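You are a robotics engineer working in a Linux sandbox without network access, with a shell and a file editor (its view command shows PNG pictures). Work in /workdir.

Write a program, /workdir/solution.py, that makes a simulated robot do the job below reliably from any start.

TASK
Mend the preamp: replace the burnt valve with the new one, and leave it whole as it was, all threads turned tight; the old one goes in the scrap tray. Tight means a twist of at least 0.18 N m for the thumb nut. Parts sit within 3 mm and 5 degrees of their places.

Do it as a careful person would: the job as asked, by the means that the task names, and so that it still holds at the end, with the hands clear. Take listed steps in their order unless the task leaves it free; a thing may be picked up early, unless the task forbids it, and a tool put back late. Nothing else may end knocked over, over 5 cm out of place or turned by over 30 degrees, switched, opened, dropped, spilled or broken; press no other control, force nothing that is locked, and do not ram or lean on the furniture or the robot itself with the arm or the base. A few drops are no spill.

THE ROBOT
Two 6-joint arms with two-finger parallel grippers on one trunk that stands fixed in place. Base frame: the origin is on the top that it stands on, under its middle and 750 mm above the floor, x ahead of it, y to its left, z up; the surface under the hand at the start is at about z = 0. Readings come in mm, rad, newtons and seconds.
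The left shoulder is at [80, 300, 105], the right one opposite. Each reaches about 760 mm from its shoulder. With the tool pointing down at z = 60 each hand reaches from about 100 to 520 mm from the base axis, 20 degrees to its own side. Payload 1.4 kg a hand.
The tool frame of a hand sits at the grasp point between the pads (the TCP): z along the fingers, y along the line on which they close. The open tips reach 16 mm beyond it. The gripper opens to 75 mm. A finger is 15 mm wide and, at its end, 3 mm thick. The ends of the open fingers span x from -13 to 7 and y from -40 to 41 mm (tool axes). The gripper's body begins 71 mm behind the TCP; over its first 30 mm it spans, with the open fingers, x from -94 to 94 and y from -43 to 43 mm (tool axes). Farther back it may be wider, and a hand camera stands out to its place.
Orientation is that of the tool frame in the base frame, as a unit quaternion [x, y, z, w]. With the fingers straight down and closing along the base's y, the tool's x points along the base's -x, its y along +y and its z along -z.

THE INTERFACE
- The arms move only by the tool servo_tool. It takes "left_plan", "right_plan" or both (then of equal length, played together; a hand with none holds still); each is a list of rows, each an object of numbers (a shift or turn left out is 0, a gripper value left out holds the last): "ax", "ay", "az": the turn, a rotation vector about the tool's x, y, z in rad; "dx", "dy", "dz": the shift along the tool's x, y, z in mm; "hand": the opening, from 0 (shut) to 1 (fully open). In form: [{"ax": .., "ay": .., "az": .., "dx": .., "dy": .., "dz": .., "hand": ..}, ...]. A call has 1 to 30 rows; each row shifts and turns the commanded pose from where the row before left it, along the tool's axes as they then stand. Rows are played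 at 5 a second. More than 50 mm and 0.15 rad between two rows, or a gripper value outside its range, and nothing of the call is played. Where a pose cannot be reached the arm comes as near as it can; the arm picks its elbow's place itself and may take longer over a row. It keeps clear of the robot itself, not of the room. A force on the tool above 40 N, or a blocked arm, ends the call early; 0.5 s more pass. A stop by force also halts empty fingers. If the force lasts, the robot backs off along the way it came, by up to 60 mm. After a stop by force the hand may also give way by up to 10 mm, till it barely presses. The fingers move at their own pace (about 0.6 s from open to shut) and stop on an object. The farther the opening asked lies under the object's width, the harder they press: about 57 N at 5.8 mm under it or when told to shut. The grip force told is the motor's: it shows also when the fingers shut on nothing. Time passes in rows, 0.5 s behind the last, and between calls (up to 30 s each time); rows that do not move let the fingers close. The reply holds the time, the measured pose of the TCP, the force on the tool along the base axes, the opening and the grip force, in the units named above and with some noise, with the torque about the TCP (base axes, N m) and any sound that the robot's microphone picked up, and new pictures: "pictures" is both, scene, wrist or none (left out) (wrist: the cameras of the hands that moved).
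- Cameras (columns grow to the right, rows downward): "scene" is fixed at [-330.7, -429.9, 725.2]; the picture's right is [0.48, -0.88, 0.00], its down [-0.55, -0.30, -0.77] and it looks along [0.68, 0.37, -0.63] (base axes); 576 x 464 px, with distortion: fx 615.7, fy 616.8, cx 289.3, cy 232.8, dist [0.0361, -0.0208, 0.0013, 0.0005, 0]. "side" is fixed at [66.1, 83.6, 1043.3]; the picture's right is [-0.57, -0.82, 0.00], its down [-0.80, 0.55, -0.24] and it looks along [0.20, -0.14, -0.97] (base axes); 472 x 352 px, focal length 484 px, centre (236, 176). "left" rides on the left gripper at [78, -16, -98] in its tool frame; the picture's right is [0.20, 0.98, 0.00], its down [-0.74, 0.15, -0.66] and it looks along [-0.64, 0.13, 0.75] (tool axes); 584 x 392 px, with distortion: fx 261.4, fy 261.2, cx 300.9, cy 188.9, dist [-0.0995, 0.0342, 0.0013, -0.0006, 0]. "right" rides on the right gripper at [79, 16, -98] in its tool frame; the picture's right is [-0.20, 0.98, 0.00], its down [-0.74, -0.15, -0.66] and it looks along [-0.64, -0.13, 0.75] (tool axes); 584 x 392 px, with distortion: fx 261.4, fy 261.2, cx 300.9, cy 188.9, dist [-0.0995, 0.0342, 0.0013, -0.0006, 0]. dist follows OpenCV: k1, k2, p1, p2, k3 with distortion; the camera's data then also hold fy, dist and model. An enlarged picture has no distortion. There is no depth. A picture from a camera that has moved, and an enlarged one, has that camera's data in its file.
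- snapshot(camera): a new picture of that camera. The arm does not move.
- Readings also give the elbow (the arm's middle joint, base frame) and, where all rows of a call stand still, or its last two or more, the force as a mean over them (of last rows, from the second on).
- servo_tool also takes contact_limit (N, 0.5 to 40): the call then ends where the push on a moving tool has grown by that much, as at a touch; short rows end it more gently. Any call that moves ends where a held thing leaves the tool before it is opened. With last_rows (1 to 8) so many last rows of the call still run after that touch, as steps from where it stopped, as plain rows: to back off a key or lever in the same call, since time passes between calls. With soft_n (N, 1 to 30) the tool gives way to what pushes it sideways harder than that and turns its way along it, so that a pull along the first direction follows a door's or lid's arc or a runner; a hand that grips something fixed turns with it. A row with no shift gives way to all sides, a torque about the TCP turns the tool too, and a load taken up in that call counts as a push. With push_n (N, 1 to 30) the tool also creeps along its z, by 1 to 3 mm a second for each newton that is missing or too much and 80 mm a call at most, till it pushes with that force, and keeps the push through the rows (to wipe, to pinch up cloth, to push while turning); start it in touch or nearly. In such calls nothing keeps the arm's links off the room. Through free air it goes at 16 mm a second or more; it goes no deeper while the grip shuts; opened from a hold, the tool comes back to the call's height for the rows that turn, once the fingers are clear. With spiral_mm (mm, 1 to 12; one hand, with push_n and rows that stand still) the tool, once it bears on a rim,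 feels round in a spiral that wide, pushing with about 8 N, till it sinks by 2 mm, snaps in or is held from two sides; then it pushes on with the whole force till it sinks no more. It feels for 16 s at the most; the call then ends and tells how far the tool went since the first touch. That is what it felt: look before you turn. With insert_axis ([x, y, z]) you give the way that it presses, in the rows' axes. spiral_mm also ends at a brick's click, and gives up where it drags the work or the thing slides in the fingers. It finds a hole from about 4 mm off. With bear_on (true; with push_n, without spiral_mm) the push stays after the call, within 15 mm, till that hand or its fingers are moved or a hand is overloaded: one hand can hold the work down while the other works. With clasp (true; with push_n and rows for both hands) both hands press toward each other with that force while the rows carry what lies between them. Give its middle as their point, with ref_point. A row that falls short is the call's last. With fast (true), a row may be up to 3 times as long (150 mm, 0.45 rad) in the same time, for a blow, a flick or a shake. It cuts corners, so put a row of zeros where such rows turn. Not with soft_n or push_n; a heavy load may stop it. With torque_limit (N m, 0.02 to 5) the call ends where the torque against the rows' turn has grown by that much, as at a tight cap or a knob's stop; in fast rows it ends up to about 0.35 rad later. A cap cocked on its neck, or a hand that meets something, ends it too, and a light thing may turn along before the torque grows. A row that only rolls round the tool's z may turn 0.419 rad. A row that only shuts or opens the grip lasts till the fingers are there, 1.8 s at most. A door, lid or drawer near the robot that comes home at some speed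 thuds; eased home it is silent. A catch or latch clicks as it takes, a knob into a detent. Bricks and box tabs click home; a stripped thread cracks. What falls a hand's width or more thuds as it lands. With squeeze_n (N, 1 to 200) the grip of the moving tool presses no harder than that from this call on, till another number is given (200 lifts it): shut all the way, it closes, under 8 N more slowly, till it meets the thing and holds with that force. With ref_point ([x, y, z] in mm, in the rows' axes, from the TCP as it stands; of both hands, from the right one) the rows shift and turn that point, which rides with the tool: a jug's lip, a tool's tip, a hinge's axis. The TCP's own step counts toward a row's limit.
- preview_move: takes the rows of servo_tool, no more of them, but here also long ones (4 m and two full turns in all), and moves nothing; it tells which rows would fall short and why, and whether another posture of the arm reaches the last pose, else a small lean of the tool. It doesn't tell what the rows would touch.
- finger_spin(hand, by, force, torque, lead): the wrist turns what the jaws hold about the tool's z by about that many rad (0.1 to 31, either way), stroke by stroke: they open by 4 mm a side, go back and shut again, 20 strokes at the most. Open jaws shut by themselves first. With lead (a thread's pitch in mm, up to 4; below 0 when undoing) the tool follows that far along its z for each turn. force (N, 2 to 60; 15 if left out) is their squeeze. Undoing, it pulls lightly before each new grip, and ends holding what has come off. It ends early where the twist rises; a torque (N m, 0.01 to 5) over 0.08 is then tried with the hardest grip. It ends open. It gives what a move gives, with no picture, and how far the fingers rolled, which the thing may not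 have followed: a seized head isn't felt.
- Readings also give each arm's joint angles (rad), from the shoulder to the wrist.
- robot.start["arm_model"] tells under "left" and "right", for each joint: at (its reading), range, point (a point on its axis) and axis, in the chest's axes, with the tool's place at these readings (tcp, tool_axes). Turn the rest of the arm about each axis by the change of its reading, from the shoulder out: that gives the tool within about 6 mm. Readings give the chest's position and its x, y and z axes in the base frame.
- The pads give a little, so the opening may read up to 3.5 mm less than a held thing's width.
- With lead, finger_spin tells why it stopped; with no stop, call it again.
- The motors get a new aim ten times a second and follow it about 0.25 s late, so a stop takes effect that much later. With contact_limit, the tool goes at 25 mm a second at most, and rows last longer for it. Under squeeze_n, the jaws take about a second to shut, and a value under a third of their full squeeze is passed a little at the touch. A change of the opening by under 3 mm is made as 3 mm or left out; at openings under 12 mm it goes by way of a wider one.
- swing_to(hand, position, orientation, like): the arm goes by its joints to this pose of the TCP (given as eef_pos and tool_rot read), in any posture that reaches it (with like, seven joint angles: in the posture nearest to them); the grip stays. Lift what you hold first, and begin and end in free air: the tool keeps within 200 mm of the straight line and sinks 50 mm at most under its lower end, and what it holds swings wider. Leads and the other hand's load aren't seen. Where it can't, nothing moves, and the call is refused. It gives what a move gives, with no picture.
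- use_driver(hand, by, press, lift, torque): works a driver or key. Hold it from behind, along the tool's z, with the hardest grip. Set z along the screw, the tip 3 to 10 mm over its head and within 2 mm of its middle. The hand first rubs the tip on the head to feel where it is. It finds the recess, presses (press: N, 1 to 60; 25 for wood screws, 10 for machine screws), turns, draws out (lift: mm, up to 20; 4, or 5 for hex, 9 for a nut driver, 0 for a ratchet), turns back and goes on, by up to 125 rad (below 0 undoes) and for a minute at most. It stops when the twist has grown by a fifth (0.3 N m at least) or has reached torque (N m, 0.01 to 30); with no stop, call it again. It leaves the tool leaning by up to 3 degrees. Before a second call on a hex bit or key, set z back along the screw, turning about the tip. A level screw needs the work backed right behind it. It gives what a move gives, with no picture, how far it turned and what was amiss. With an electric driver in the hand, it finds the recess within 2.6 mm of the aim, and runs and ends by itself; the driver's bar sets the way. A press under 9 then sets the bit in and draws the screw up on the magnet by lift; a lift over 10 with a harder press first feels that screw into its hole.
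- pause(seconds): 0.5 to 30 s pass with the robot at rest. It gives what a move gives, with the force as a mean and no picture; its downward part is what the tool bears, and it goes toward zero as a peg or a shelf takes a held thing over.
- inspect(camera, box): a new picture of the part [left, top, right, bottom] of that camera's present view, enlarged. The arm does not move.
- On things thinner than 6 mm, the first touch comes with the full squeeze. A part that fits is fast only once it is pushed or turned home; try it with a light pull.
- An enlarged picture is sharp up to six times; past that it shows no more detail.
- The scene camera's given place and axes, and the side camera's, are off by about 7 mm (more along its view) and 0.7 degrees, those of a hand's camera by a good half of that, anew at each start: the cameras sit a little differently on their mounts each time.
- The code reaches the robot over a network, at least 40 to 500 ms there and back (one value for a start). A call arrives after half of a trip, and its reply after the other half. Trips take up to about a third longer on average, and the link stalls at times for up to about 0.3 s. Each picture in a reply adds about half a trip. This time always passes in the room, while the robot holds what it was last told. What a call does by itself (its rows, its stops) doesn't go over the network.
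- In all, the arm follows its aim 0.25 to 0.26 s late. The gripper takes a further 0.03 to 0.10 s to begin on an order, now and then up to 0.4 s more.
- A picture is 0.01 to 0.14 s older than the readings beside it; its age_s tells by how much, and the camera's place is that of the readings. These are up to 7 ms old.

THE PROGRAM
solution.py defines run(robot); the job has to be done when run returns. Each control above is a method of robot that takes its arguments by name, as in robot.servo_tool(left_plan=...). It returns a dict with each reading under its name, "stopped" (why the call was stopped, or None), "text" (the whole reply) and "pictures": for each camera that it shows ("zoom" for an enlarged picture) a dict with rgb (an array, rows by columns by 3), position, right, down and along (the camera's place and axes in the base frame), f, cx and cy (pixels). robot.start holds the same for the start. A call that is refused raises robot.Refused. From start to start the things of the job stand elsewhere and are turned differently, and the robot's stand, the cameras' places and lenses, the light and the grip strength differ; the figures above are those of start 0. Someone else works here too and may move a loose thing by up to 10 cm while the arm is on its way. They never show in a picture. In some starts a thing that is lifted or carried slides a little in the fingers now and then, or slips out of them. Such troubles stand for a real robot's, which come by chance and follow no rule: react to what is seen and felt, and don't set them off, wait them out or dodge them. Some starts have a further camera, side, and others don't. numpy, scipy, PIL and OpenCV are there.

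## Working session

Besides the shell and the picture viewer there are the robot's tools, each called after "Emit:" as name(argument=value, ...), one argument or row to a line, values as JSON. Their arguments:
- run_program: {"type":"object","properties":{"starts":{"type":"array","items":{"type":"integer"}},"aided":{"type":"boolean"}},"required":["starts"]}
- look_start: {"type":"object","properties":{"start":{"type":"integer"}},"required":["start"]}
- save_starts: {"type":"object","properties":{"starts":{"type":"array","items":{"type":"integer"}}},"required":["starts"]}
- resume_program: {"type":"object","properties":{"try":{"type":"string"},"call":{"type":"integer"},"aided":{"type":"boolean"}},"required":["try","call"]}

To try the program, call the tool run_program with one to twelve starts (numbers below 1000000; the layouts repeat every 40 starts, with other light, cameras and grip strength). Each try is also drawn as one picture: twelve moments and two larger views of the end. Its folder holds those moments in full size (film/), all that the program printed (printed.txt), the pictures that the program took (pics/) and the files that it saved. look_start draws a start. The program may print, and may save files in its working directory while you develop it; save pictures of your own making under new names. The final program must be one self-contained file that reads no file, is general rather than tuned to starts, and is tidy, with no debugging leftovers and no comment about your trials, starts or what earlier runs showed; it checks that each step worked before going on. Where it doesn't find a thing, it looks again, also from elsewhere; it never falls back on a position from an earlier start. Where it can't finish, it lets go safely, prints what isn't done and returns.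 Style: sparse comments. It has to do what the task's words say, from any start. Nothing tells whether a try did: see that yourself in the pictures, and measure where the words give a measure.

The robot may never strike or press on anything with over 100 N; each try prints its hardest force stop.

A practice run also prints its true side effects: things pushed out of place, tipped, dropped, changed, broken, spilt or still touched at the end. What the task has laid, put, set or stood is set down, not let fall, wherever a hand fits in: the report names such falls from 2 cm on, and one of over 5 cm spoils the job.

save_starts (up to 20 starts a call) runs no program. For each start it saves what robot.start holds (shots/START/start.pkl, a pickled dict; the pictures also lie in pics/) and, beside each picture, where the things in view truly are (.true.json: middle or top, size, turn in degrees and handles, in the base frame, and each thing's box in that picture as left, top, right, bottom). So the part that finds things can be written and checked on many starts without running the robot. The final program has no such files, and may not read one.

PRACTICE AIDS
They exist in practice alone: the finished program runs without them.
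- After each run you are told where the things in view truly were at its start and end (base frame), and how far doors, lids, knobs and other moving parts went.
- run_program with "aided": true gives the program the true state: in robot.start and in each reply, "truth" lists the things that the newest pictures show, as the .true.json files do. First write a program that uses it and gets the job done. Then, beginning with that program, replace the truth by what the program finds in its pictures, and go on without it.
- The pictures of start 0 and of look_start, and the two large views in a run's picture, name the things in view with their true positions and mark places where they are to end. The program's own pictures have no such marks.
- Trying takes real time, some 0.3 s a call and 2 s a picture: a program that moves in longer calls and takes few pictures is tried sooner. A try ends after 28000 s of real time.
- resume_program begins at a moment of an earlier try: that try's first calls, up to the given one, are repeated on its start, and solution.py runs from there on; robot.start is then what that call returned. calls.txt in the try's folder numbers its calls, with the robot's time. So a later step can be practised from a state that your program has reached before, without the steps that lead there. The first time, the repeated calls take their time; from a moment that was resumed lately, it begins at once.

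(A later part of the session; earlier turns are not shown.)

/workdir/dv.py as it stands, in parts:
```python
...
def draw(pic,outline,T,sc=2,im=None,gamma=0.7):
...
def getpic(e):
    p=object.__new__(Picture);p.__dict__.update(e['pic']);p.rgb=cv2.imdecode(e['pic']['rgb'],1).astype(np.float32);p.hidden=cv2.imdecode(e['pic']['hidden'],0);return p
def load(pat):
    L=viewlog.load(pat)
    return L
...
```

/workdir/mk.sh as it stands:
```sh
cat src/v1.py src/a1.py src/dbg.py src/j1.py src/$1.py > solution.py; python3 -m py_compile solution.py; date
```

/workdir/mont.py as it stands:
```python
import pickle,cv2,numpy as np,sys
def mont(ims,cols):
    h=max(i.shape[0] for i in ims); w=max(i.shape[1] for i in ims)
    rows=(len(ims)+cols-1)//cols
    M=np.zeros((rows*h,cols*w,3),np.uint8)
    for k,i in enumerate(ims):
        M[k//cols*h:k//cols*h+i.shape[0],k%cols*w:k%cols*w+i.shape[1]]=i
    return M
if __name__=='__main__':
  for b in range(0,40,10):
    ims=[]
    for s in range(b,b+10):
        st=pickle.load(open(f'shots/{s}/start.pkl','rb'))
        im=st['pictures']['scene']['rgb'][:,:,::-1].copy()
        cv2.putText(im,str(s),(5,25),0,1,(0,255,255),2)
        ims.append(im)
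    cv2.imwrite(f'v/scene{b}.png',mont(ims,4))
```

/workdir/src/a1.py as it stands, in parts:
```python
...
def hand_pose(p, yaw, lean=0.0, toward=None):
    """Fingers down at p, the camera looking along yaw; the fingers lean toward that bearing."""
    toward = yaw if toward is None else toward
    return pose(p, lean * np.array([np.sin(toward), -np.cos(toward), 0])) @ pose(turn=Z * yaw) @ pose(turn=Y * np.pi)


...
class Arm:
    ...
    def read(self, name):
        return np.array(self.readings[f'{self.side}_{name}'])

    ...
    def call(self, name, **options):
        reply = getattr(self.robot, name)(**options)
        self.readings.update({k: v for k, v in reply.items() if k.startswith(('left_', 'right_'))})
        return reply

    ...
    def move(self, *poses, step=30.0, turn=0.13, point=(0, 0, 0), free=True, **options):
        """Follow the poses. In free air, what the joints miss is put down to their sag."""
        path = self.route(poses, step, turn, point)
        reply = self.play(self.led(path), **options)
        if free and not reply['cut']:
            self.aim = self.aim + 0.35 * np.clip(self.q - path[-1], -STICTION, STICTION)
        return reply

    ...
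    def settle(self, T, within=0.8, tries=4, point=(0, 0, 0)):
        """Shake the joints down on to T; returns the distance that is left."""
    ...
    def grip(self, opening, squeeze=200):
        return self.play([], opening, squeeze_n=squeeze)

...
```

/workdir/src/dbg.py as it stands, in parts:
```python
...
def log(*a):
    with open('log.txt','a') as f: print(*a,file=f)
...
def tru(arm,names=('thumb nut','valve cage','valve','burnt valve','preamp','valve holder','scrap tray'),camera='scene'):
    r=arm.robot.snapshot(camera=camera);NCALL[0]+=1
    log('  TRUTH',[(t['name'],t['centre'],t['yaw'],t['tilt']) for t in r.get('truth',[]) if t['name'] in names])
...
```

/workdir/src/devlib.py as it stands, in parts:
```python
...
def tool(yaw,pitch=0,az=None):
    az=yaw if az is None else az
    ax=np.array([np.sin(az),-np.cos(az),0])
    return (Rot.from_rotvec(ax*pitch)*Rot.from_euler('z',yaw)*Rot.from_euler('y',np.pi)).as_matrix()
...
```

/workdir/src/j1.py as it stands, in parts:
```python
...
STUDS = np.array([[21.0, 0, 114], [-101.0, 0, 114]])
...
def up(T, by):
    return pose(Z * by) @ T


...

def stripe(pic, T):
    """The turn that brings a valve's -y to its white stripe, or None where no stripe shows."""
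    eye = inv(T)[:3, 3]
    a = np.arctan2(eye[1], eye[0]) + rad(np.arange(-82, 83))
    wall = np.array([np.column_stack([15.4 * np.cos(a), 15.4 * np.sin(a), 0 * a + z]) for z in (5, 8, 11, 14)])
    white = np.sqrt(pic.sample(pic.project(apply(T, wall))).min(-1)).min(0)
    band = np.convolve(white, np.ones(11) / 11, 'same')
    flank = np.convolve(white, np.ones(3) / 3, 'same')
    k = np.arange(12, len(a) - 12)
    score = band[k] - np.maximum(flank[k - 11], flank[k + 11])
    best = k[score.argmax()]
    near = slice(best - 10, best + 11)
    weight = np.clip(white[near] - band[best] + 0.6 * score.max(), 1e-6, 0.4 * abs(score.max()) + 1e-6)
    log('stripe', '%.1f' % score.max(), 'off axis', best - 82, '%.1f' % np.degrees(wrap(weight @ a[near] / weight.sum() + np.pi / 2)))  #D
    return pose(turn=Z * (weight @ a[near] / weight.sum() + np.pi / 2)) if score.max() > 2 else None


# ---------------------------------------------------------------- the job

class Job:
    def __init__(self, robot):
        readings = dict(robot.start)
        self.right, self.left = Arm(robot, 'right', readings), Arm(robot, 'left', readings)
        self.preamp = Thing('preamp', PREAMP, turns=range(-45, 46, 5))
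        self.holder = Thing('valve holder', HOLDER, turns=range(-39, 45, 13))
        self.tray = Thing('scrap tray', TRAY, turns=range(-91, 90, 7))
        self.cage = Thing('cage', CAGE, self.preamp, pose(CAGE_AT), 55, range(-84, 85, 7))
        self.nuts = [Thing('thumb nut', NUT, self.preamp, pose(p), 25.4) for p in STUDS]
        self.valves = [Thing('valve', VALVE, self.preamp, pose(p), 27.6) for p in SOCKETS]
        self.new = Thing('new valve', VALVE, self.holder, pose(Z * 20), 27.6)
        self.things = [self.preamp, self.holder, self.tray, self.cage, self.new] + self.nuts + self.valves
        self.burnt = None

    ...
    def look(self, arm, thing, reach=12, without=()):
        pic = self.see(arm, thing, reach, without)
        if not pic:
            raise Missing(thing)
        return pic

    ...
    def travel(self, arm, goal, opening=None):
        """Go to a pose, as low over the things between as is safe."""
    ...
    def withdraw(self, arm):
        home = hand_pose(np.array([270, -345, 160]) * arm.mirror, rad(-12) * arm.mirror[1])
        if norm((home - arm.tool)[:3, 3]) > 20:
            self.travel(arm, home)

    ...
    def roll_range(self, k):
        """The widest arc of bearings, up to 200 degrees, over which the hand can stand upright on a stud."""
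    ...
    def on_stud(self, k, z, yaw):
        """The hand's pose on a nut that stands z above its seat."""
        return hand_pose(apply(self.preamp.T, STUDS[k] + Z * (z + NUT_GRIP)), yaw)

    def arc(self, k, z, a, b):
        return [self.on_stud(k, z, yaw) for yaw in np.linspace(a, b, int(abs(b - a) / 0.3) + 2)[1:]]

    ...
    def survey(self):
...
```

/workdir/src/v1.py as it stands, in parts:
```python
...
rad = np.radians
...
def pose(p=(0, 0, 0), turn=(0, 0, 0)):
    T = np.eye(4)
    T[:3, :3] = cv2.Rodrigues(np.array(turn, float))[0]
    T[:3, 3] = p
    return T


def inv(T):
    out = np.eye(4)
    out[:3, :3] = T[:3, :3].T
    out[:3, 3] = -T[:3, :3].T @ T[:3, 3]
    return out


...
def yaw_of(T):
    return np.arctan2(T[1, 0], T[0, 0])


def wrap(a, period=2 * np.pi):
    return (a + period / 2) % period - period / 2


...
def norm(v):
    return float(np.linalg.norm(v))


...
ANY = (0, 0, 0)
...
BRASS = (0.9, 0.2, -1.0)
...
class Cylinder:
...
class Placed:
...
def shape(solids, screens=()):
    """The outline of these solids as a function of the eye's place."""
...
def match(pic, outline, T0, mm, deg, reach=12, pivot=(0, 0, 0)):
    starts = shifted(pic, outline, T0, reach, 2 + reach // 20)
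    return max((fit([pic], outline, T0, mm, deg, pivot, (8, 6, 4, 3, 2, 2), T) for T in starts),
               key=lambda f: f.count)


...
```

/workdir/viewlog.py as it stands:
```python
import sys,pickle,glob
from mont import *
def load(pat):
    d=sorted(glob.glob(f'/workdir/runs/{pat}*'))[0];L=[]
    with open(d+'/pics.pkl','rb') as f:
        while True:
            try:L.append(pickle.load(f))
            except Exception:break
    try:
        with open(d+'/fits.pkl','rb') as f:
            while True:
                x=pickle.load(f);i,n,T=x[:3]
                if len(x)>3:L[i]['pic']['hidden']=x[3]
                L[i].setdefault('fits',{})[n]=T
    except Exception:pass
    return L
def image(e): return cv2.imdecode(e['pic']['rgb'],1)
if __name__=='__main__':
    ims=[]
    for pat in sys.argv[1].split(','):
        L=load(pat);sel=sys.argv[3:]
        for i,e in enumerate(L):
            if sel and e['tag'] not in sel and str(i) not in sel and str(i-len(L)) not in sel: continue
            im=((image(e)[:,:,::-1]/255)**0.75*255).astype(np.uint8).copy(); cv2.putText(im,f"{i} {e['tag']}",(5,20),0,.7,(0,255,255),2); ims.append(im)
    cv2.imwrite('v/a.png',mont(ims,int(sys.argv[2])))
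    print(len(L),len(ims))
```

View /workdir/v/a.png

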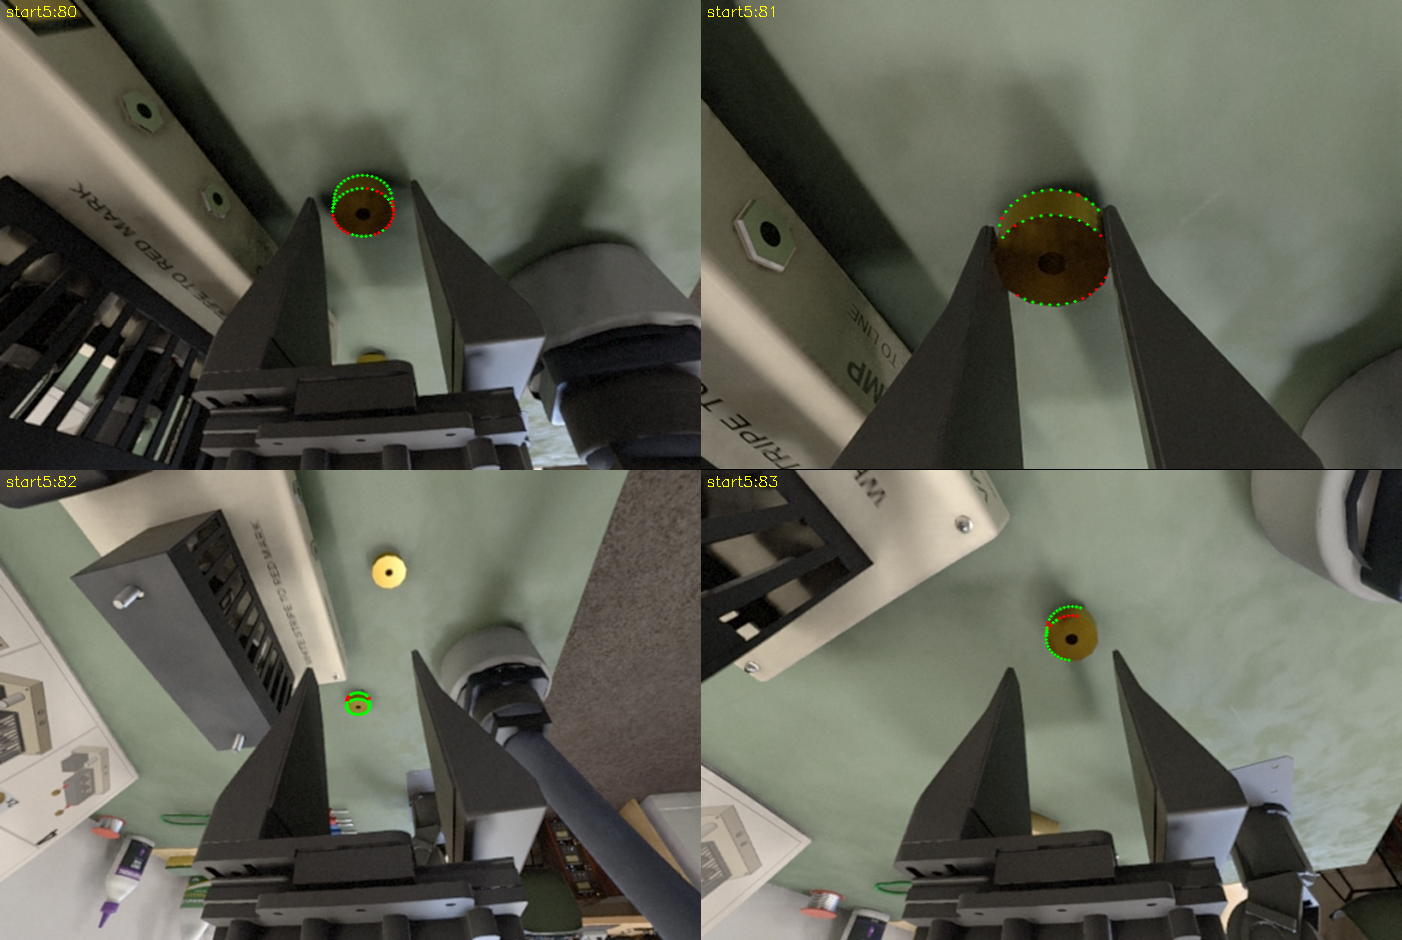

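```bash
cd /workdir; cat > src/e6.py <<'E'
def steps(job,k,z,yaw,da,n,upto,tag):
    arm=job.right;out=[]
    for i in range(n):
        yaw+=rad(da)
        r=arm.move(job.on_stud(k,z,yaw),free=False)
        y=np.degrees(wrap(yaw_of(arm.tool@pose(turn=Y*np.pi))-job.y0))
        log('twist',tag,'%.1f'%y,arm.read('ft_torque')[2],'%.2f'%(10*(arm.aim-arm.q)[5]),(inv(job.preamp.T)@arm.tool)[:2,3]-STUDS[k][:2],arm.width)
        if abs(arm.read('ft_torque')[2])>upto or 'crack' in r['text'] or norm((inv(job.preamp.T)@arm.tool)[:2,3]-STUDS[k][:2])>7:break
    return yaw
@guarded
def run(robot):
    job=Job(robot);arm=job.right
    job.survey()
    for k in (0,1):
        first,last=job.roll_range(k);job.y0=yaw=(first+last)/2
        job.travel(arm,job.on_stud(k,30,yaw),44);job.look(arm,job.preamp,24)
        arm.move(job.on_stud(k,30,yaw),job.on_stud(k,0,yaw),step=6);job.look(arm,job.preamp);arm.settle(job.on_stud(k,0,yaw))
        arm.grip(0)
        yaw=steps(job,k,0,yaw,2,18,3,'undo')
        if k==0:
            yaw=steps(job,k,0,yaw,-2,50,2.2,'do')
            r=arm.call('pause',seconds=1);log(r['text'])
            yaw=steps(job,k,0,yaw,3,20,3,'undo')
        else:
            r=arm.move(*job.arc(k,0,yaw,last),turn=0.4,free=False)
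            r=arm.move(*job.arc(k,0,last,first),turn=0.4,free=False,torque_limit=0.2)
            log(r['text']);r=arm.call('pause',seconds=1);log(r['text'])
            yaw=yaw_of(arm.tool@pose(turn=Y*np.pi));log('stopped at',np.degrees(wrap(yaw-job.y0)))
            yaw=steps(job,k,0,yaw,-2,20,0.6,'do')
            yaw=steps(job,k,0,yaw,2,25,3,'undo')
            arm.move(*job.arc(k,0,yaw,last),turn=0.4,free=False);arm.grip(44)
            arm.move(*job.arc(k,0,last,job.y0),turn=0.4);tru(arm,('thumb nut',))
            r=arm.call('finger_spin',hand='right',by=6,force=15,torque=0.35,lead=1);log(r['text']);arm.aim=arm.q;tru(arm,('thumb nut',))
        arm.grip(44);arm.move(up(arm.tool,35),step=8);tru(arm,('thumb nut',))
    job.withdraw(arm)
E
sh mk.sh e6
```

```text
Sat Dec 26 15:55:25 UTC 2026
```

Emit:
run_program(
  starts=[2,11],
  aided=true,
)

```text
start 2: the program ran to its end; ended at 292 s after 195 calls; force stops 0; side effects: none; picture: runs/015_start2/film.png
truly, at the start (base frame, mm): preamp middle [300.0, -144.0, 64.0], turned -96.0 degrees; valve cage middle [304.0, -104.0, 75.0], turned -96.0 degrees; valve middle [307.0, -78.0, 73.0], turned -96.0 degrees; valve middle [272.0, 177.0, 42.0], turned -106.0 degrees; thumb nut middle [311.0, -43.0, 121.0], turned -96.0 degrees; thumb nut middle [297.0, -164.0, 121.0], turned -96.0 degrees; burnt valve middle [301.0, -130.0, 73.0], turned -96.0 degrees; scrap tray inside top [307.0, -373.0, 4.0], turned -93.0 degrees; green plug middle [452.0, 309.0, 7.0], turned -90.0 degrees; red lead middle [334.0, 329.0, 4.0]; green plug middle [452.0, 349.0, 7.0], turned -90.0 degrees; blue lead middle [334.0, 389.0, 4.0]; scrap tray middle [307.0, -373.0, 15.0], turned -93.0 degrees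; red plug middle [242.0, 309.0, 7.0], turned -90.0 degrees; green lead middle [545.0, 329.0, 4.0]; red plug middle [242.0, 349.0, 7.0], turned -90.0 degrees
truly, at the end (base frame, mm): preamp middle [300.0, -144.0, 64.0], turned -96.0 degrees; valve cage middle [304.0, -104.0, 75.0], turned -96.0 degrees; valve middle [307.0, -78.0, 73.0], turned -96.0 degrees; valve middle [272.0, 177.0, 42.0], turned -106.0 degrees; thumb nut middle [311.0, -43.0, 121.0], turned -113.0 degrees; thumb nut middle [297.0, -164.0, 122.0], turned -73.0 degrees; burnt valve middle [301.0, -130.0, 73.0], turned -96.0 degrees; scrap tray inside top [307.0, -373.0, 4.0], turned -93.0 degrees; red plug middle [242.0, 349.0, 7.0], turned -90.0 degrees; blue plug middle [242.0, 369.0, 7.0], turned -90.0 degrees; red plug middle [242.0, 309.0, 7.0], turned -90.0 degrees; scrap tray middle [307.0, -373.0, 15.0], turned -93.0 degrees; blue plug middle [242.0, 409.0, 7.0], turned -90.0 degrees; red lead middle [334.0, 329.0, 4.0]; yellow plug middle [242.0, 429.0, 7.0], turned -90.0 degrees; blue lead middle [334.0, 389.0, 4.0]

start 11: the program ran to its end; ended at 267 s after 195 calls; force stops 0; side effects: none; picture: runs/015_start11/film.png
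truly, at the start (base frame, mm): preamp middle [247.0, -138.0, 64.0], turned -102.0 degrees; valve cage middle [255.0, -99.0, 75.0], turned -102.0 degrees; valve middle [260.0, -74.0, 73.0], turned -102.0 degrees; valve middle [308.0, 187.0, 42.0], turned -94.0 degrees; thumb nut middle [267.0, -40.0, 121.0], turned -102.0 degrees; thumb nut middle [243.0, -159.0, 121.0], turned -102.0 degrees; burnt valve middle [250.0, -125.0, 73.0], turned -102.0 degrees; scrap tray inside top [285.0, -363.0, 4.0], turned -88.0 degrees; green plug middle [452.0, 309.0, 7.0], turned -90.0 degrees; red lead middle [334.0, 329.0, 4.0]; green plug middle [452.0, 349.0, 7.0], turned -90.0 degrees; blue lead middle [334.0, 389.0, 4.0]; scrap tray middle [285.0, -363.0, 15.0], turned -88.0 degrees; valve holder middle [308.0, 187.0, 10.0], turned -94.0 degrees; red plug middle [242.0, 309.0, 7.0], turned -90.0 degrees; green lead middle [545.0, 329.0, 4.0]
truly, at the end (base frame, mm): preamp middle [247.0, -138.0, 64.0], turned -102.0 degrees; valve cage middle [255.0, -99.0, 75.0], turned -102.0 degrees; valve middle [308.0, 187.0, 42.0], turned -94.0 degrees; thumb nut middle [267.0, -39.0, 121.0], turned -124.0 degrees; thumb nut middle [243.0, -159.0, 121.0], turned -94.0 degrees; burnt valve middle [250.0, -125.0, 73.0], turned -102.0 degrees; scrap tray inside top [285.0, -363.0, 4.0], turned -88.0 degrees; scrap tray middle [285.0, -363.0, 15.0], turned -88.0 degrees; red plug middle [242.0, 349.0, 7.0], turned -90.0 degrees; blue plug middle [242.0, 369.0, 7.0], turned -90.0 degrees; red plug middle [242.0, 309.0, 7.0], turned -90.0 degrees; blue plug middle [242.0, 409.0, 7.0], turned -90.0 degrees; red lead middle [334.0, 329.0, 4.0]; blue lead middle [334.0, 389.0, 4.0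]; yellow plug middle [242.0, 429.0, 7.0], turned -90.0 degrees; white plug middle [242.0, -461.0, 7.0], turned -90.0 degrees
```

```bash
cd /workdir; for s in 2 11; do echo; echo == $s; grep -E '^(twist|stopped|  TRUTH|right_ft|heard)|crack|finger_spin|rolled|hand=' runs/015_start$s/log.txt | awk '/^twist/{if($2!=p){printf "\n%s: ",$2;p=$2}; printf "%s/%s/%s ",$3,$4,$5;next}{p="";printf "\n%s",substr($0,1,330)}'; done
```

```text
== 2

undo: 1.6/-0.06/-0.16 3.3/-0.08/-0.19 5.2/-0.07/-0.19 7.4/-0.06/-0.17 9.5/-0.12/-0.13 11.4/-0.07/-0.16 13.6/-0.07/-0.11 15.5/-0.06/-0.13 17.8/-0.05/-0.09 19.7/-0.03/-0.09 21.6/-0.07/-0.11 23.5/-0.06/-0.13 25.8/-0.07/-0.09 27.9/-0.07/-0.07 29.3/-0.02/-0.16 31.5/-0.06/-0.13 33.7/-0.05/-0.10 35.6/-0.07/-0.11 
do: 34.4/0.05/0.15 31.9/0.01/0.11 30.6/0.02/0.18 28.4/0.06/0.18 26.1/0.05/0.13 24.7/0.06/0.21 22.6/0.03/0.19 20.5/0.02/0.19 18.4/0.06/0.16 16.5/0.07/0.18 14.3/0.06/0.16 12.3/0.05/0.16 10.3/0.02/0.16 8.6/0.02/0.19 6.4/0.04/0.18 4.4/0.06/0.17 2.5/0.04/0.20 0.6/0.06/0.21 -1.4/0.14/0.21 -3.2/0.08/0.25 -5.3/0.13/0.24 -7.0/0.12/0.27 -9.0/0.13/0.28 -10.5/0.24/0.33 -12.5/0.17/0.35 -14.1/0.22/0.41 -16.0/0.24/0.43 -17.9/0.33/0.43 -19.5/0.32/0.48 -21.3/0.36/0.52 -23.2/0.39/0.54 -25.1/0.43/0.56 -27.0/0.46/0.56 -28.6/0.48/0.62 -30.6/0.49/0.62 -32.2/0.5/0.67 -34.1/0.57/0.69 -36.0/0.6/0.71 -37.7/0.59/0.76 -39.6/0.57/0.76 -42.3/0.52/0.68 -44.9/0.44/0.56 -46.8/0.45/0.59 -49.0/0.49/0.57 -51.3/0.38/0.53 -53.7/0.3/0.48 -56.0/0.23/0.42 -58.2/0.25/0.40 -60.6/0.19/0.34 -62.4/0.25/0.38 
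right_ft_torque: [-0.31, 0.09, 0.24]
undo: -61.9/-0.14/-0.21 -61.2/-0.4/-0.58 -58.8/-0.5/-0.65 -55.7/-0.46/-0.63 -52.3/-0.4/-0.57 -48.6/-0.34/-0.45 -45.8/-0.32/-0.50 -42.1/-0.33/-0.40 -39.2/-0.26/-0.39 -35.7/-0.15/-0.33 -32.0/-0.1/-0.22 -29.0/-0.06/-0.21 -25.7/-0.06/-0.17 -22.4/-0.1/-0.13 -19.5/-0.04/-0.15 -16.5/-0.05/-0.14 -13.6/-0.04/-0.14 -10.2/-0.05/-0.11 -7.3/-0.01/-0.12 -4.5/-0.05/-0.15 
  TRUTH [('thumb nut', [311.0, -43.0, 121.0], -96.0, 0), ('thumb nut', [297.0, -164.0, 122.0], -73.0, 0)]
undo: 1.4/-0.08/-0.19 3.1/-0.09/-0.22 5.4/-0.07/-0.18 7.2/-0.07/-0.21 9.3/-0.08/-0.19 11.2/-0.03/-0.20 13.6/-0.01/-0.14 15.4/-0.05/-0.17 17.6/-0.07/-0.14 19.6/-0.02/-0.14 21.9/-0.05/-0.09 23.7/-0.02/-0.11 25.9/-0.02/-0.09 28.0/-0.05/-0.07 29.5/0.02/-0.13 31.4/0.01/-0.15 34.0/-0.02/-0.07 35.4/-0.07/-0.17 
right_ft_torque: [-0.13, -0.18, -0.05]
stopped in row 16 (right hand): the torque grew by the amount asked; the commanded pose is now the measured one
right_ft_torque: [0.05, -0.02, -0.01]
stopped at -9.071245902512779
do: -9.5/0.16/0.36 -10.7/0.2/0.46 -12.4/0.28/0.52 -13.9/0.29/0.59 -15.9/0.39/0.60 -17.7/0.34/0.62 -19.6/0.35/0.66 -21.2/0.39/0.70 -23.2/0.42/0.72 -25.5/0.37/0.66 -27.8/0.32/0.62 -30.0/0.3/0.59 -32.3/0.24/0.54 -34.7/0.19/0.48 -36.7/0.17/0.47 -38.6/0.19/0.50 -40.1/0.24/0.58 -41.7/0.29/0.64 -43.3/0.46/0.70 -44.7/0.47/0.80 
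undo: -44.8/0.15/0.47 -44.5/0.06/0.17 -43.3/-0.22/-0.13 -42.4/-0.37/-0.31 -40.9/-0.31/-0.37 -39.1/-0.41/-0.39 -37.1/-0.4/-0.39 -35.0/-0.4/-0.37 -32.7/-0.24/-0.31 -29.9/-0.25/-0.21 -28.2/-0.2/-0.24 -25.9/-0.21/-0.19 -23.9/-0.16/-0.18 -21.3/-0.15/-0.09 -19.4/-0.07/-0.11 -17.3/-0.05/-0.10 -14.9/-0.06/-0.04 -12.7/-0.09/-0.03 -10.6/-0.08/0.01 -8.7/-0.05/-0.01 -6.6/-0.07/0.01 -4.4/-0.08/0.02 -2.7/-0.01/-0.01 -0.5/-0.07/0.01 1.5/-0.04/0.01 
  TRUTH [('thumb nut', [311.0, -43.0, 122.0], 21.0, 0), ('thumb nut', [297.0, -164.0, 122.0], -73.0, 0)]
  190 hand=right by=6 force=15 torqu=0.35 lead=1 t 283.6 rt 768 [307.4 -42.4 130.5] F [ 0.5  0.4 -0.4] T [ 0.02  0.03 -0.01] w 75.0 0.0 lag [-2.8  0.2 -0.9 -0.9  0.9 21.4] the twist at the wrist rose to the torque asked for ['fingers rolled: 3.334', 'strokes: 4', 'stopped: the twist at the wrist rose to the torque asked for']
right_ft_torque: [0.02, 0.03, -0.01]
fingers rolled: 3.334
stopped: the twist at the wrist rose to the torque asked for
  TRUTH [('thumb nut', [311.0, -43.0, 121.0], -113.0, 0), ('thumb nut', [297.0, -164.0, 122.0], -73.0, 0)]
  TRUTH [('thumb nut', [311.0, -43.0, 121.0], -113.0, 0), ('thumb nut', [297.0, -164.0, 122.0], -73.0, 0)]
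== 11

undo: 1.1/-0.09/-0.24 3.2/-0.08/-0.24 5.1/-0.08/-0.25 7.2/-0.05/-0.24 9.0/-0.07/-0.26 11.2/-0.05/-0.23 13.7/-0.06/-0.16 15.8/-0.02/-0.14 17.7/-0.02/-0.14 19.5/-0.04/-0.17 21.4/-0.06/-0.19 23.7/-0.03/-0.14 25.9/-0.06/-0.11 28.0/-0.05/-0.08 29.5/-0.03/-0.15 31.5/-0.01/-0.14 33.4/-0.03/-0.19 35.1/-0.02/-0.21 
do: 34.2/0.03/0.13 31.7/0.0/0.04 30.2/0.03/0.10 28.3/0.06/0.13 26.4/0.02/0.13 24.6/0.04/0.16 22.0/0.06/0.06 20.2/0.01/0.10 18.1/0.05/0.10 16.2/0.07/0.12 14.5/0.06/0.13 12.5/0.02/0.15 10.4/0.06/0.14 8.7/0.07/0.17 6.5/0.1/0.14 4.5/0.09/0.15 2.8/0.06/0.19 0.7/0.08/0.16 -1.2/0.08/0.17 -3.2/0.1/0.19 -5.3/0.09/0.19 -6.9/0.12/0.22 -8.9/0.19/0.24 -10.6/0.26/0.28 -12.5/0.31/0.29 -13.8/0.26/0.38 -16.0/0.28/0.36 -17.7/0.25/0.41 -19.7/0.32/0.41 -21.5/0.4/0.45 -23.2/0.36/0.49 -25.8/0.35/0.40 -28.1/0.23/0.35 -30.5/0.2/0.29 -32.8/0.27/0.26 -34.1/0.24/0.38 -35.8/0.28/0.39 -37.2/0.37/0.52 -39.1/0.51/0.52 -40.4/0.49/0.63 -42.7/0.46/0.60 -44.3/0.48/0.64 -46.0/0.52/0.68 -47.9/0.52/0.70 -49.8/0.66/0.73 -51.3/0.62/0.79 -53.7/0.6/0.75 -55.7/0.63/0.72 -58.2/0.6/0.65 -60.4/0.49/0.61 
right_ft_torque: [0.08, -0.13, 0.44]
undo: -60.8/0.08/0.11 -59.4/-0.19/-0.33 -57.2/-0.28/-0.42 -54.0/-0.2/-0.37 -51.1/-0.19/-0.39 -48.6/-0.29/-0.47 -46.4/-0.51/-0.60 -44.2/-0.51/-0.71 -40.7/-0.48/-0.64 -37.5/-0.45/-0.62 -34.0/-0.35/-0.55 -30.7/-0.32/-0.49 -27.1/-0.26/-0.43 -24.2/-0.18/-0.43 -20.7/-0.14/-0.35 -17.2/-0.1/-0.28 -14.1/-0.09/-0.27 -11.0/-0.08/-0.24 -7.7/-0.07/-0.19 -4.8/-0.05/-0.21 
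  TRUTH [('thumb nut', [267.0, -40.0, 121.0], -102.0, 0), ('thumb nut', [243.0, -159.0, 121.0], -94.0, 0)]
undo: 1.5/-0.14/-0.18 3.2/-0.11/-0.21 5.1/-0.12/-0.22 7.3/-0.04/-0.18 9.3/-0.05/-0.18 11.3/-0.03/-0.16 13.6/-0.01/-0.12 15.1/-0.07/-0.20 17.7/-0.07/-0.11 19.7/-0.07/-0.12 21.5/-0.07/-0.13 23.8/-0.03/-0.07 25.8/-0.06/-0.07 27.4/0.0/-0.13 29.6/-0.05/-0.11 31.3/-0.05/-0.16 33.5/0.0/-0.13 35.6/-0.08/-0.10 
right_ft_torque: [0.23, 0.03, -0.05]
stopped in row 16 (right hand): the torque grew by the amount asked; the commanded pose is now the measured one
right_ft_torque: [0.06, 0.13, -0.04]
stopped at -9.508158784656288
do: -9.9/0.17/0.33 -11.1/0.22/0.47 -12.7/0.23/0.51 -14.7/0.26/0.52 -16.4/0.32/0.57 -18.0/0.35/0.63 -19.7/0.36/0.68 -21.6/0.41/0.70 -23.4/0.45/0.73 -25.3/0.46/0.74 -27.0/0.5/0.79 -28.8/0.51/0.82 -30.6/0.6/0.85 -32.4/0.62/0.88 
undo: -32.4/0.26/0.57 -32.3/0.13/0.26 -31.6/-0.18/-0.10 -30.5/-0.26/-0.26 -29.2/-0.31/-0.36 -27.6/-0.36/-0.41 -26.0/-0.47/-0.47 -24.1/-0.43/-0.49 -21.8/-0.45/-0.43 -19.7/-0.46/-0.41 -17.5/-0.36/-0.38 -15.2/-0.33/-0.34 -13.0/-0.27/-0.30 -10.7/-0.29/-0.26 -8.5/-0.2/-0.22 -6.3/-0.14/-0.19 -4.3/-0.13/-0.18 -1.8/-0.16/-0.11 0.3/-0.2/-0.09 2.3/-0.09/-0.10 4.7/-0.05/-0.04 6.8/-0.05/-0.02 8.6/-0.11/-0.05 11.2/-0.03/0.04 12.9/-0.06/-0.01 
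  TRUTH [('thumb nut', [267.0, -40.0, 122.0], -4.0, 0), ('thumb nut', [243.0, -159.0, 121.0], -94.0, 0)]
  190 hand=right by=6 force=15 torqu=0.35 lead=1 t 259.7 rt 675 [271.8 -40.9 129.3] F [0.2 1.  0. ] T [-0.01  0.03  0.  ] w 75.0 0.1 lag [ -5.8   8.  -11.5   4.2  -0.7  61.4] the twist at the wrist rose to the torque asked for ['fingers rolled: 3.054', 'strokes: 6', 'stopped: the twist at the wrist rose to the torque asked for']
right_ft_torque: [-0.01, 0.03, 0.0]
fingers rolled: 3.054
stopped: the twist at the wrist rose to the torque asked for
  TRUTH [('thumb nut', [267.0, -39.0, 121.0], -124.0, 0), ('thumb nut', [243.0, -159.0, 121.0], -94.0, 0)]
  TRUTH [('thumb nut', [267.0, -39.0, 121.0], -124.0, 0), ('thumb nut', [243.0, -159.0, 121.0], -94.0, 0)]
```

```bash
cd /workdir; for r in runs/013_* runs/014_*; do echo $r $(awk '/CHECK cage/{exit} /^in hand thumb/{$1=$2=$3=$4="";sub(/axis.*/,"");printf "%s |",$0}' $r/log.txt); done; python3 - <<'E'
from dv import *
ims=[]
for r,i in (('014_start2',76),('014_start2',80),('014_start8',87),('014_start22',81),('014_start22',95),('014_start5',85),('014_start8',113),('014_start8',117)):
    e=load(r)[i];pic=getpic(e);im=cv2.resize(((pic.rgb[:,:,::-1]/255)**.7*255).astype(np.uint8),None,fx=2,fy=2,interpolation=cv2.INTER_CUBIC)
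    for n,(T,rows) in e.get('fits',{}).items(): im=draw(pic,lambda eye:rows,T,2,im)
    ims.append(im[200:600,384:784])
cv2.imwrite('v/a.png',mont(ims,4))
E
```

```text
runs/013_start2 10 40 0.74 29 [ 1.32 -0.5 17.9 ] | 11 40 0.63 26 [ 1.41 -0.53 17.68] | 18 40 0.73 30 [-0.95 -0.29 21.81] | 19 40 0.63 26 [-0.93 -0.14 21.76] |
runs/013_start22 10 10 0.78 32 [ 1.06 -0.3 19.11] | 11 40 0.68 28 [-0.04 -0.12 20.87] | 18 40 0.80 33 [-1.24 -0.03 21.13] | 19 10 0.76 32 [-1.31 0.13 21.14] |
runs/013_start5 11 10 0.82 32 [ 0.36 -0.24 18.57] |
runs/013_start8 10 10 0.82 32 [ 0.35 -0.26 18.46] | 11 40 0.67 26 [-0.07 -0.17 19.09] | 18 40 0.63 26 [-0.23 -0.18 20.15] | 19 40 0.64 27 [-0.66 -0. 20.87] |
runs/014_start2 11 10 0.76 31 [ 0.74 -0.42 19.1 ] | 12 40 0.59 24 [ 1.06 -0.43 18.49] | 19 40 0.62 26 [-1.91 -0.25 20.09] | 20 40 0.66 27 [-2.08 -0.13 20.2 ] |
runs/014_start22 11 10 0.77 30 [ 1.51 -0.16 19.37] | 12 40 0.81 34 [ 0.27 -0. 21.35] | 19 40 0.88 36 [-1.91 -0.17 20.79] | 20 40 0.73 30 [-2.39 0.1 21.53] |
runs/014_start5 12 10 0.85 33 [-0.22 -0.26 19.11] | 13 40 0.61 25 [-0.67 -0.44 19.59] | 20 10 0.79 31 [ 0.35 -0.29 19.54] | 21 40 0.62 25 [ 0.22 -0.1 19.73] |
runs/014_start8 11 40 0.77 30 [ 1.88 -0.42 17.2 ] | 12 40 0.64 25 [ 1.67 -0.34 17.47] | 19 40 0.68 28 [-0.83 -0.25 20.47] | 20 40 0.68 28 [-1.32 -0.05 21.18] |
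```

View /workdir/v/a.png

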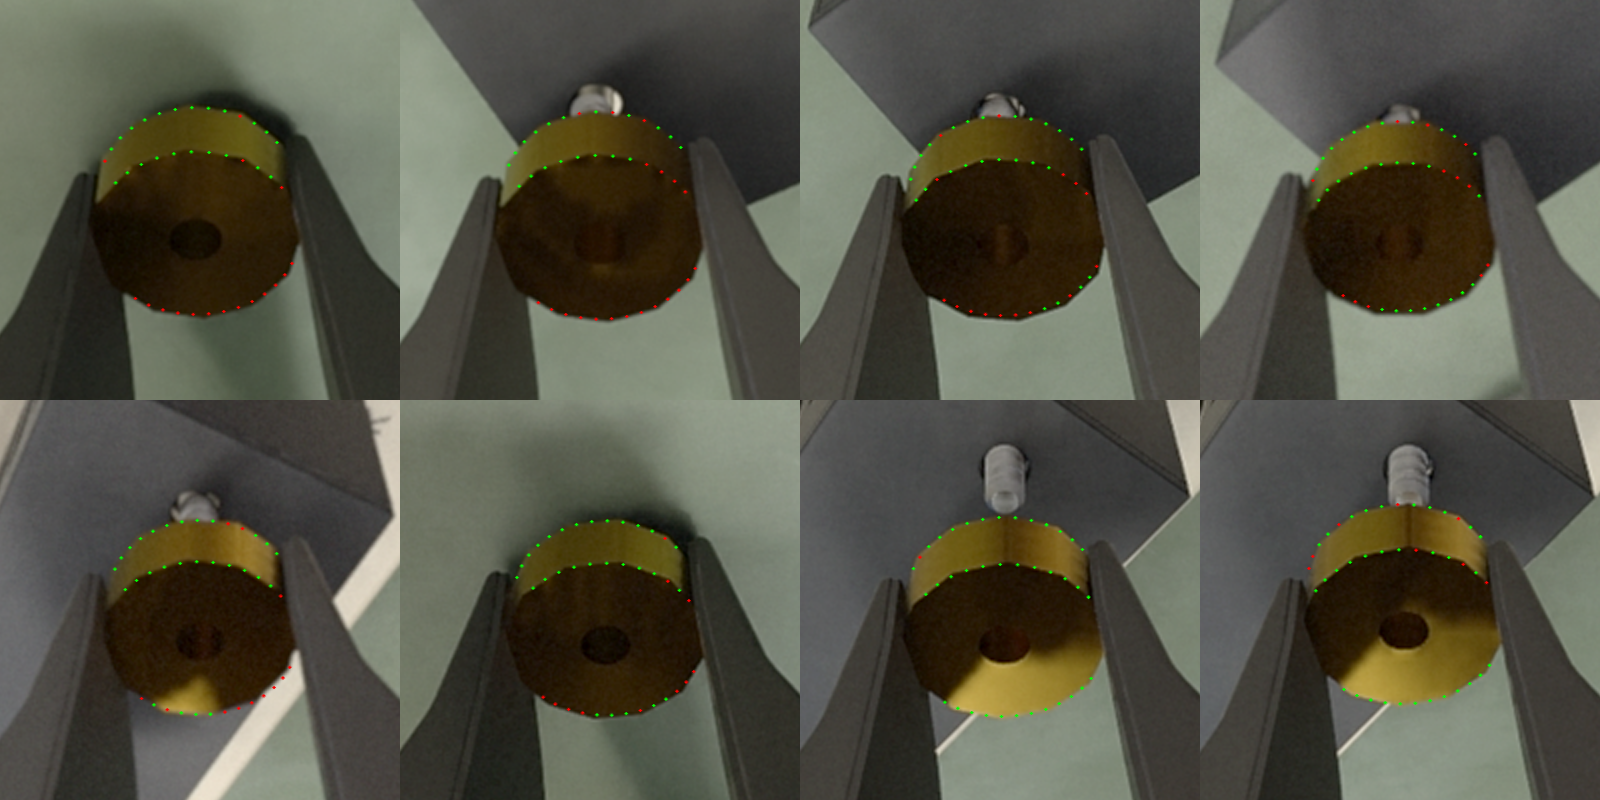

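```bash
cd /workdir; cat dv.py; cat > t_nut.py <<'E'
from dv import *
import re,glob
def variants():
    yield 'now',[Cylinder(0,0,13.0,5.1,15.1,BRASS)]
    yield 'any',[Cylinder(0,0,13.0,5.1,15.1,ANY)]
    yield 'blue',[Cylinder(0,0,13.0,5.1,15.1,(0.6,0,-1.0))]
    yield 'any12.8',[Cylinder(0,0,12.8,5.1,15.1,ANY)]
res={}
for r in sorted(glob.glob('runs/01[34]_*')):
    r=r[5:];L=load(r);txt=open(f'runs/{r}/log.txt').read().split('CHECK cage')[0]
    for i in re.findall(r'in hand thumb nut (\d+)',txt):
        e=L[int(i)];pic=getpic(e);at=inv(hand_pose(Z*19,0));row=[]
        for n,sol in variants():
            f=match(pic,shape([Placed(s,at) for s in sol]),inv(e['mount']),(3,1,3),(1,1,1),10)
            p=inv(e['mount']@f.T@at)[:3,3];res.setdefault(n,[]).append(np.r_[p,f.share])
            row.append('%5.1f %5.1f %.2f'%(p[0],p[2],f.share))
        print(r,i,' | '.join(row))
for n,v in res.items(): v=np.array(v);print(n,v.mean(0).round(2),v.std(0).round(2),(v[0:14:2]-v[1:14:2]).std(0).round(2))
E
python3 t_nut.py
```

```text
import pickle,glob,sys
exec(open('/workdir/src/v1.py').read())
from mont import mont
np.set_printoptions(precision=2,suppress=True,linewidth=170)
def toolpose(rd,side):
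    T=np.eye(4);T[:3,:3]=Rotation.from_quat(rd[side+'_tool_rot']).as_matrix();T[:3,3]=rd[side+'_eef_pos'];return T
def draw(pic,outline,T,sc=2,im=None,gamma=0.7):
    if im is None:
        im=cv2.resize(((pic.rgb[:,:,::-1]/255)**gamma*255).astype(np.uint8),None,fx=sc,fy=sc,interpolation=cv2.INTER_CUBIC)
    rows,uv,n=in_picture(pic,outline(inv(T)[:3,3]),T)
    if len(rows)==0: return im
    o,c=seek_edges(pic,rows,uv,n,2)
    for p,a,b in zip(uv,o,c):
        q=((p+0.5)*sc-0.5)*16
        cv2.circle(im,(int(q[0]),int(q[1])),16,(0,255,0) if abs(a)<1 and b>0.15 else (0,0,255),-1,cv2.LINE_AA,4)
    return im
def logs(pat): return pickle.load(open(glob.glob(f'/workdir/runs/{pat}/log.pkl')[0],'rb'))
NOM={'right':pose([78.6,16.3,-98.3],rad([-29.51,-36.24,96.81])),'left':pose([78.6,-16.3,-98.7],rad([-34.34,-27.98,74.72]))}
_V,_G=pickle.load(open('/workdir/fing.pkl','rb'))
def mount(side,s):
    x=[g[2] for g in _G if g[:2]==(side,s)][0];return NOM[side]@pose(x[:3],x[3:])
def hide_hand(pic,M,w,side):
    m=np.array([1,1 if side=='right' else -1,1])
    for a,sg in((_V[:7],-1),(_V[7:14],1)):
        for idx in ((2,3,4,5,6),(0,1,2,6)):
            pic.hide(apply(inv(M),(np.vstack([a[list(idx)]]+([[[7,0,-70],[-45,0,-70],[6,sg*25,-72]]] if 0 in idx else [[[7,0,-13]]]))+sg*Y*w/2)*m))
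    pic.hide(apply(inv(M),np.array([[7,-62,-64],[7,0,-64],[0,62,-70],[25,62,-100],[25,-62,-100]])*m))
def truth_pose(tr,name='preamp'):
    t=[t for t in tr if t['name']==name][0];return pose(t['centre'][:2]+[0],Z*rad(t['yaw']))
def bundle(views,make,p,sig,reaches=(4,3,2,2),pose_sig=(5,2),verbose=True):
    """views: [pics,T]; make(p)->solids,screens"""
    p=np.array(p,float);p0=p.copy();sig=np.array(sig,float);n=len(p)
    for reach in reaches:
        H=np.diag(1/sig**2);g=-(p-p0)/sig**2;keep=[];allr=[]
        for v in views:
            T=v[1];eye=inv(T)[:3,3];sol,scr=make(p)
            base=[s.outline(eye) for s in sol]
            vis=np.concatenate([~blocked(b[:,:3],eye,[o for o in list(sol)+list(scr) if o is not s]) for b,s in zip(base,sol)])
            rows=np.vstack(base);dP=[]
            for k in range(n):
                for h in (1e-3,-1e-3):
                    pp=p.copy();pp[k]+=h;r2=np.vstack([s.outline(eye) for s in make(pp)[0]])
                    if r2.shape==rows.shape:dP.append((r2[:,:3]-rows[:,:3])/h);break
                else:dP.append(0*rows[:,:3])
            JJ=[];oo=[];cc=[]
            for pic in v[0]:
                r,uv,nn=in_picture(pic,np.c_[rows,np.arange(len(rows))][vis],T);idx=r[:,12].astype(int);r=r[:,:12]
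                if len(r)==0:continue
                o,c=seek_edges(pic,r,uv,nn,reach)
                J=[((pic.project(apply(T,r[:,:3]+0.01*d[idx]))-uv)*nn).sum(1)/0.01 for d in dP]
                J+=[((pic.project(apply(T@pose(d[:3],d[3:]),r[:,:3]))-uv)*nn).sum(1)/d.sum() for d in np.diag([.01]*3+[1e-4]*3)]
                JJ.append(np.array(J).T);oo.append(o);cc.append(c)
            J=np.vstack(JJ);o=np.concatenate(oo);c=np.concatenate(cc)
            w=c/(1+(o/(reach/3))**2)**2;allr.append(o[c>.3])
            A=J.T@(J*w[:,None]);b=J.T@(w*o)
            Ai=np.linalg.inv(A[n:,n:]+np.diag(1/np.r_[[pose_sig[0]]*3,[rad(pose_sig[1])]*3]**2))
            H+=A[:n,:n]-A[:n,n:]@Ai@A[n:,:n];g+=b[:n]-A[:n,n:]@Ai@b[n:];keep.append((Ai,A[n:,:n],b[n:]))
        d=np.linalg.solve(H,g);p+=d
        for v,(Ai,B,b) in zip(views,keep):
            x=Ai@(b-B@d);v[1]=v[1]@pose(x[:3],x[3:])
    if verbose:print('mad',np.median(np.abs(np.concatenate(allr))),'\n',p,'\n',np.sqrt(np.diag(np.linalg.inv(H)))*0.3)
    return p
def onplane(pic,T,uv,z):
    C=inv(T);d=pic.rays(uv)@C[:3,:3].T;return C[:3,3]+d*((z-C[2,3])/d[:,2])[:,None]
import viewlog
def getpic(e):
    p=object.__new__(Picture);p.__dict__.update(e['pic']);p.rgb=cv2.imdecode(e['pic']['rgb'],1).astype(np.float32);p.hidden=cv2.imdecode(e['pic']['hidden'],0);return p
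def load(pat):
    L=viewlog.load(pat)
    return L
def crop(im,pic,T,P,half,sc):
    u,v=(pic.project(apply(T,P))*sc).astype(int);h=int(half*sc)
    im=cv2.copyMakeBorder(im,h,h,h,h,cv2.BORDER_CONSTANT);return im[v:v+2*h,u:u+2*h]Traceback (most recent call last):
  File "/workdir/t_nut.py", line 12, in <module>
    e=L[int(i)];pic=getpic(e);at=inv(hand_pose(Z*19,0));row=[]
                                     ^^^^^^^^^
NameError: name 'hand_pose' is not defined
```

```bash
cd /workdir; sed -i "s|^exec(open('/workdir/src/v1.py').read())|exec(open('/workdir/src/v1.py').read()+open('/workdir/src/a1.py').read()+open('/workdir/src/j1.py').read())\nlog=lambda *a:None|" dv.py; python3 t_nut.py | tail -22; cat > t_str.py <<'E'
from dv import *
import re,inspect
src=open('src/j1.py').read();src=src[src.index('def stripe'):src.index('# ---------------------------------------------------------------- the job')]
for s,final in ((2,-6),(8,-7),(22,-6),(5,-6)):
    r=f'014_start{s}';L=load(r);txt=open(f'runs/{r}/log.txt').read()
    print(r)
    i0=int(re.findall(r'measure new valve (\d+)',txt)[0]);i1=int(re.findall(r'measure new valve (\d+)',txt)[-1])
    for R in (15.4,15.8,16.2,16.5):
        g=dict(globals());out=[];g['log']=lambda *a:out.append(a[1]+'/'+a[-1]);exec(src.replace('15.4',str(R)),g)
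        for i in (i0,i1):
            e=L[i];g['stripe'](getpic(e),e['fits']['new valve'][0])
        print(R,out)
E
python3 t_str.py
```

```text
013_start8 18   0.2  19.7 0.63 |   0.7  18.8 0.93 |   0.6  18.9 0.95 |   1.6  17.6 0.90
013_start8 19   0.0  19.7 0.66 |   0.6  18.9 0.98 |   0.5  19.0 0.98 |   1.5  17.8 0.98
014_start2 11   0.9  18.8 0.76 |   0.9  18.9 0.97 |   0.6  19.3 0.93 |   1.8  17.7 0.95
014_start2 12   0.4  19.6 0.61 |   0.7  19.2 0.97 |   0.6  19.3 0.98 |   1.5  18.1 0.97
014_start2 19  -1.7  19.6 0.62 |  -0.7  17.9 0.90 |  -0.8  18.0 0.90 |   0.2  16.7 0.85
014_start2 20  -1.5  19.2 0.59 |  -0.8  18.0 0.97 |  -1.0  18.3 0.97 |   0.2  16.8 0.95
014_start22 11   2.0  18.7 0.77 |   1.8  18.9 0.90 |   1.5  19.4 1.00 |   2.8  17.7 0.92
014_start22 12   0.5  21.0 0.83 |   1.3  19.6 0.98 |   1.1  20.0 0.98 |   2.3  18.4 0.97
014_start22 19  -1.6  20.4 0.85 |  -0.6  18.8 0.88 |  -0.8  19.1 0.93 |   0.4  17.4 0.90
014_start22 20  -1.5  20.0 0.68 |  -0.7  18.9 0.97 |  -0.9  19.2 0.97 |   0.3  17.6 0.95
014_start5 12  -0.4  19.3 0.85 |   0.4  18.2 0.97 |   0.1  18.5 0.97 |   1.3  17.0 0.97
014_start5 13  -0.5  19.3 0.61 |   0.3  18.3 0.97 |   0.1  18.5 0.97 |   1.1  17.2 0.97
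014_start5 20  -0.0  20.1 0.77 |   1.1  18.4 0.95 |   0.9  18.6 0.97 |   2.0  17.2 0.95
014_start5 21  -0.0  20.1 0.63 |   1.0  18.5 0.95 |   0.9  18.7 0.95 |   2.0  17.1 0.95
014_start8 11   1.6  17.6 0.77 |   1.8  17.4 1.00 |   1.5  17.8 1.00 |   2.6  16.3 0.97
014_start8 12   0.5  19.4 0.64 |   1.6  17.6 0.97 |   1.5  17.7 0.97 |   2.5  16.5 0.97
014_start8 19  -0.1  19.3 0.63 |   0.3  18.8 0.93 |   0.1  18.9 0.95 |   1.0  17.8 0.92
014_start8 20  -0.4  19.7 0.65 |   0.1  18.9 0.97 |   0.0  19.0 0.97 |   1.0  17.8 0.97
now [ 0.06 -0.26 19.44  0.71] [0.91 0.13 0.78 0.08] [0.58 0.17 0.76 0.06]
any [ 0.6  -0.32 18.62  0.96] [0.71 0.08 0.71 0.03] [0.22 0.04 0.28 0.05]
blue [ 0.43 -0.31 18.85  0.97] [0.69 0.07 0.75 0.02] [0.14 0.05 0.23 0.03]
any12.8 [ 1.52 -0.5  17.42  0.95] [0.68 0.06 0.67 0.04] [0.23 0.06 0.24 0.06]
014_start2
15.4 ['8.2/-2.6', '2.4/0.1']
15.8 ['8.1/-1.5', '2.5/-4.4']
16.2 ['7.8/-0.3', '1.6/-129.1']
16.5 ['7.4/0.3', '2.0/-127.8']
014_start8
15.4 ['8.5/-0.8', '2.5/0.5']
15.8 ['8.2/-0.4', '3.0/-4.2']
16.2 ['8.1/-0.0', '2.2/-7.6']
16.5 ['7.9/0.2', '1.5/-124.2']
014_start22
15.4 ['7.0/1.1', '3.1/0.1']
15.8 ['6.7/0.4', '3.6/-3.3']
16.2 ['6.6/-0.2', '3.5/-6.5']
16.5 ['6.7/-0.7', '3.1/-8.3']
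014_start5
15.4 ['7.0/0.9', '4.0/-0.5']
15.8 ['6.9/0.5', '4.7/-5.0']
16.2 ['6.6/-0.0', '4.2/-8.2']
16.5 ['6.4/-0.2', '3.0/-10.2']
```

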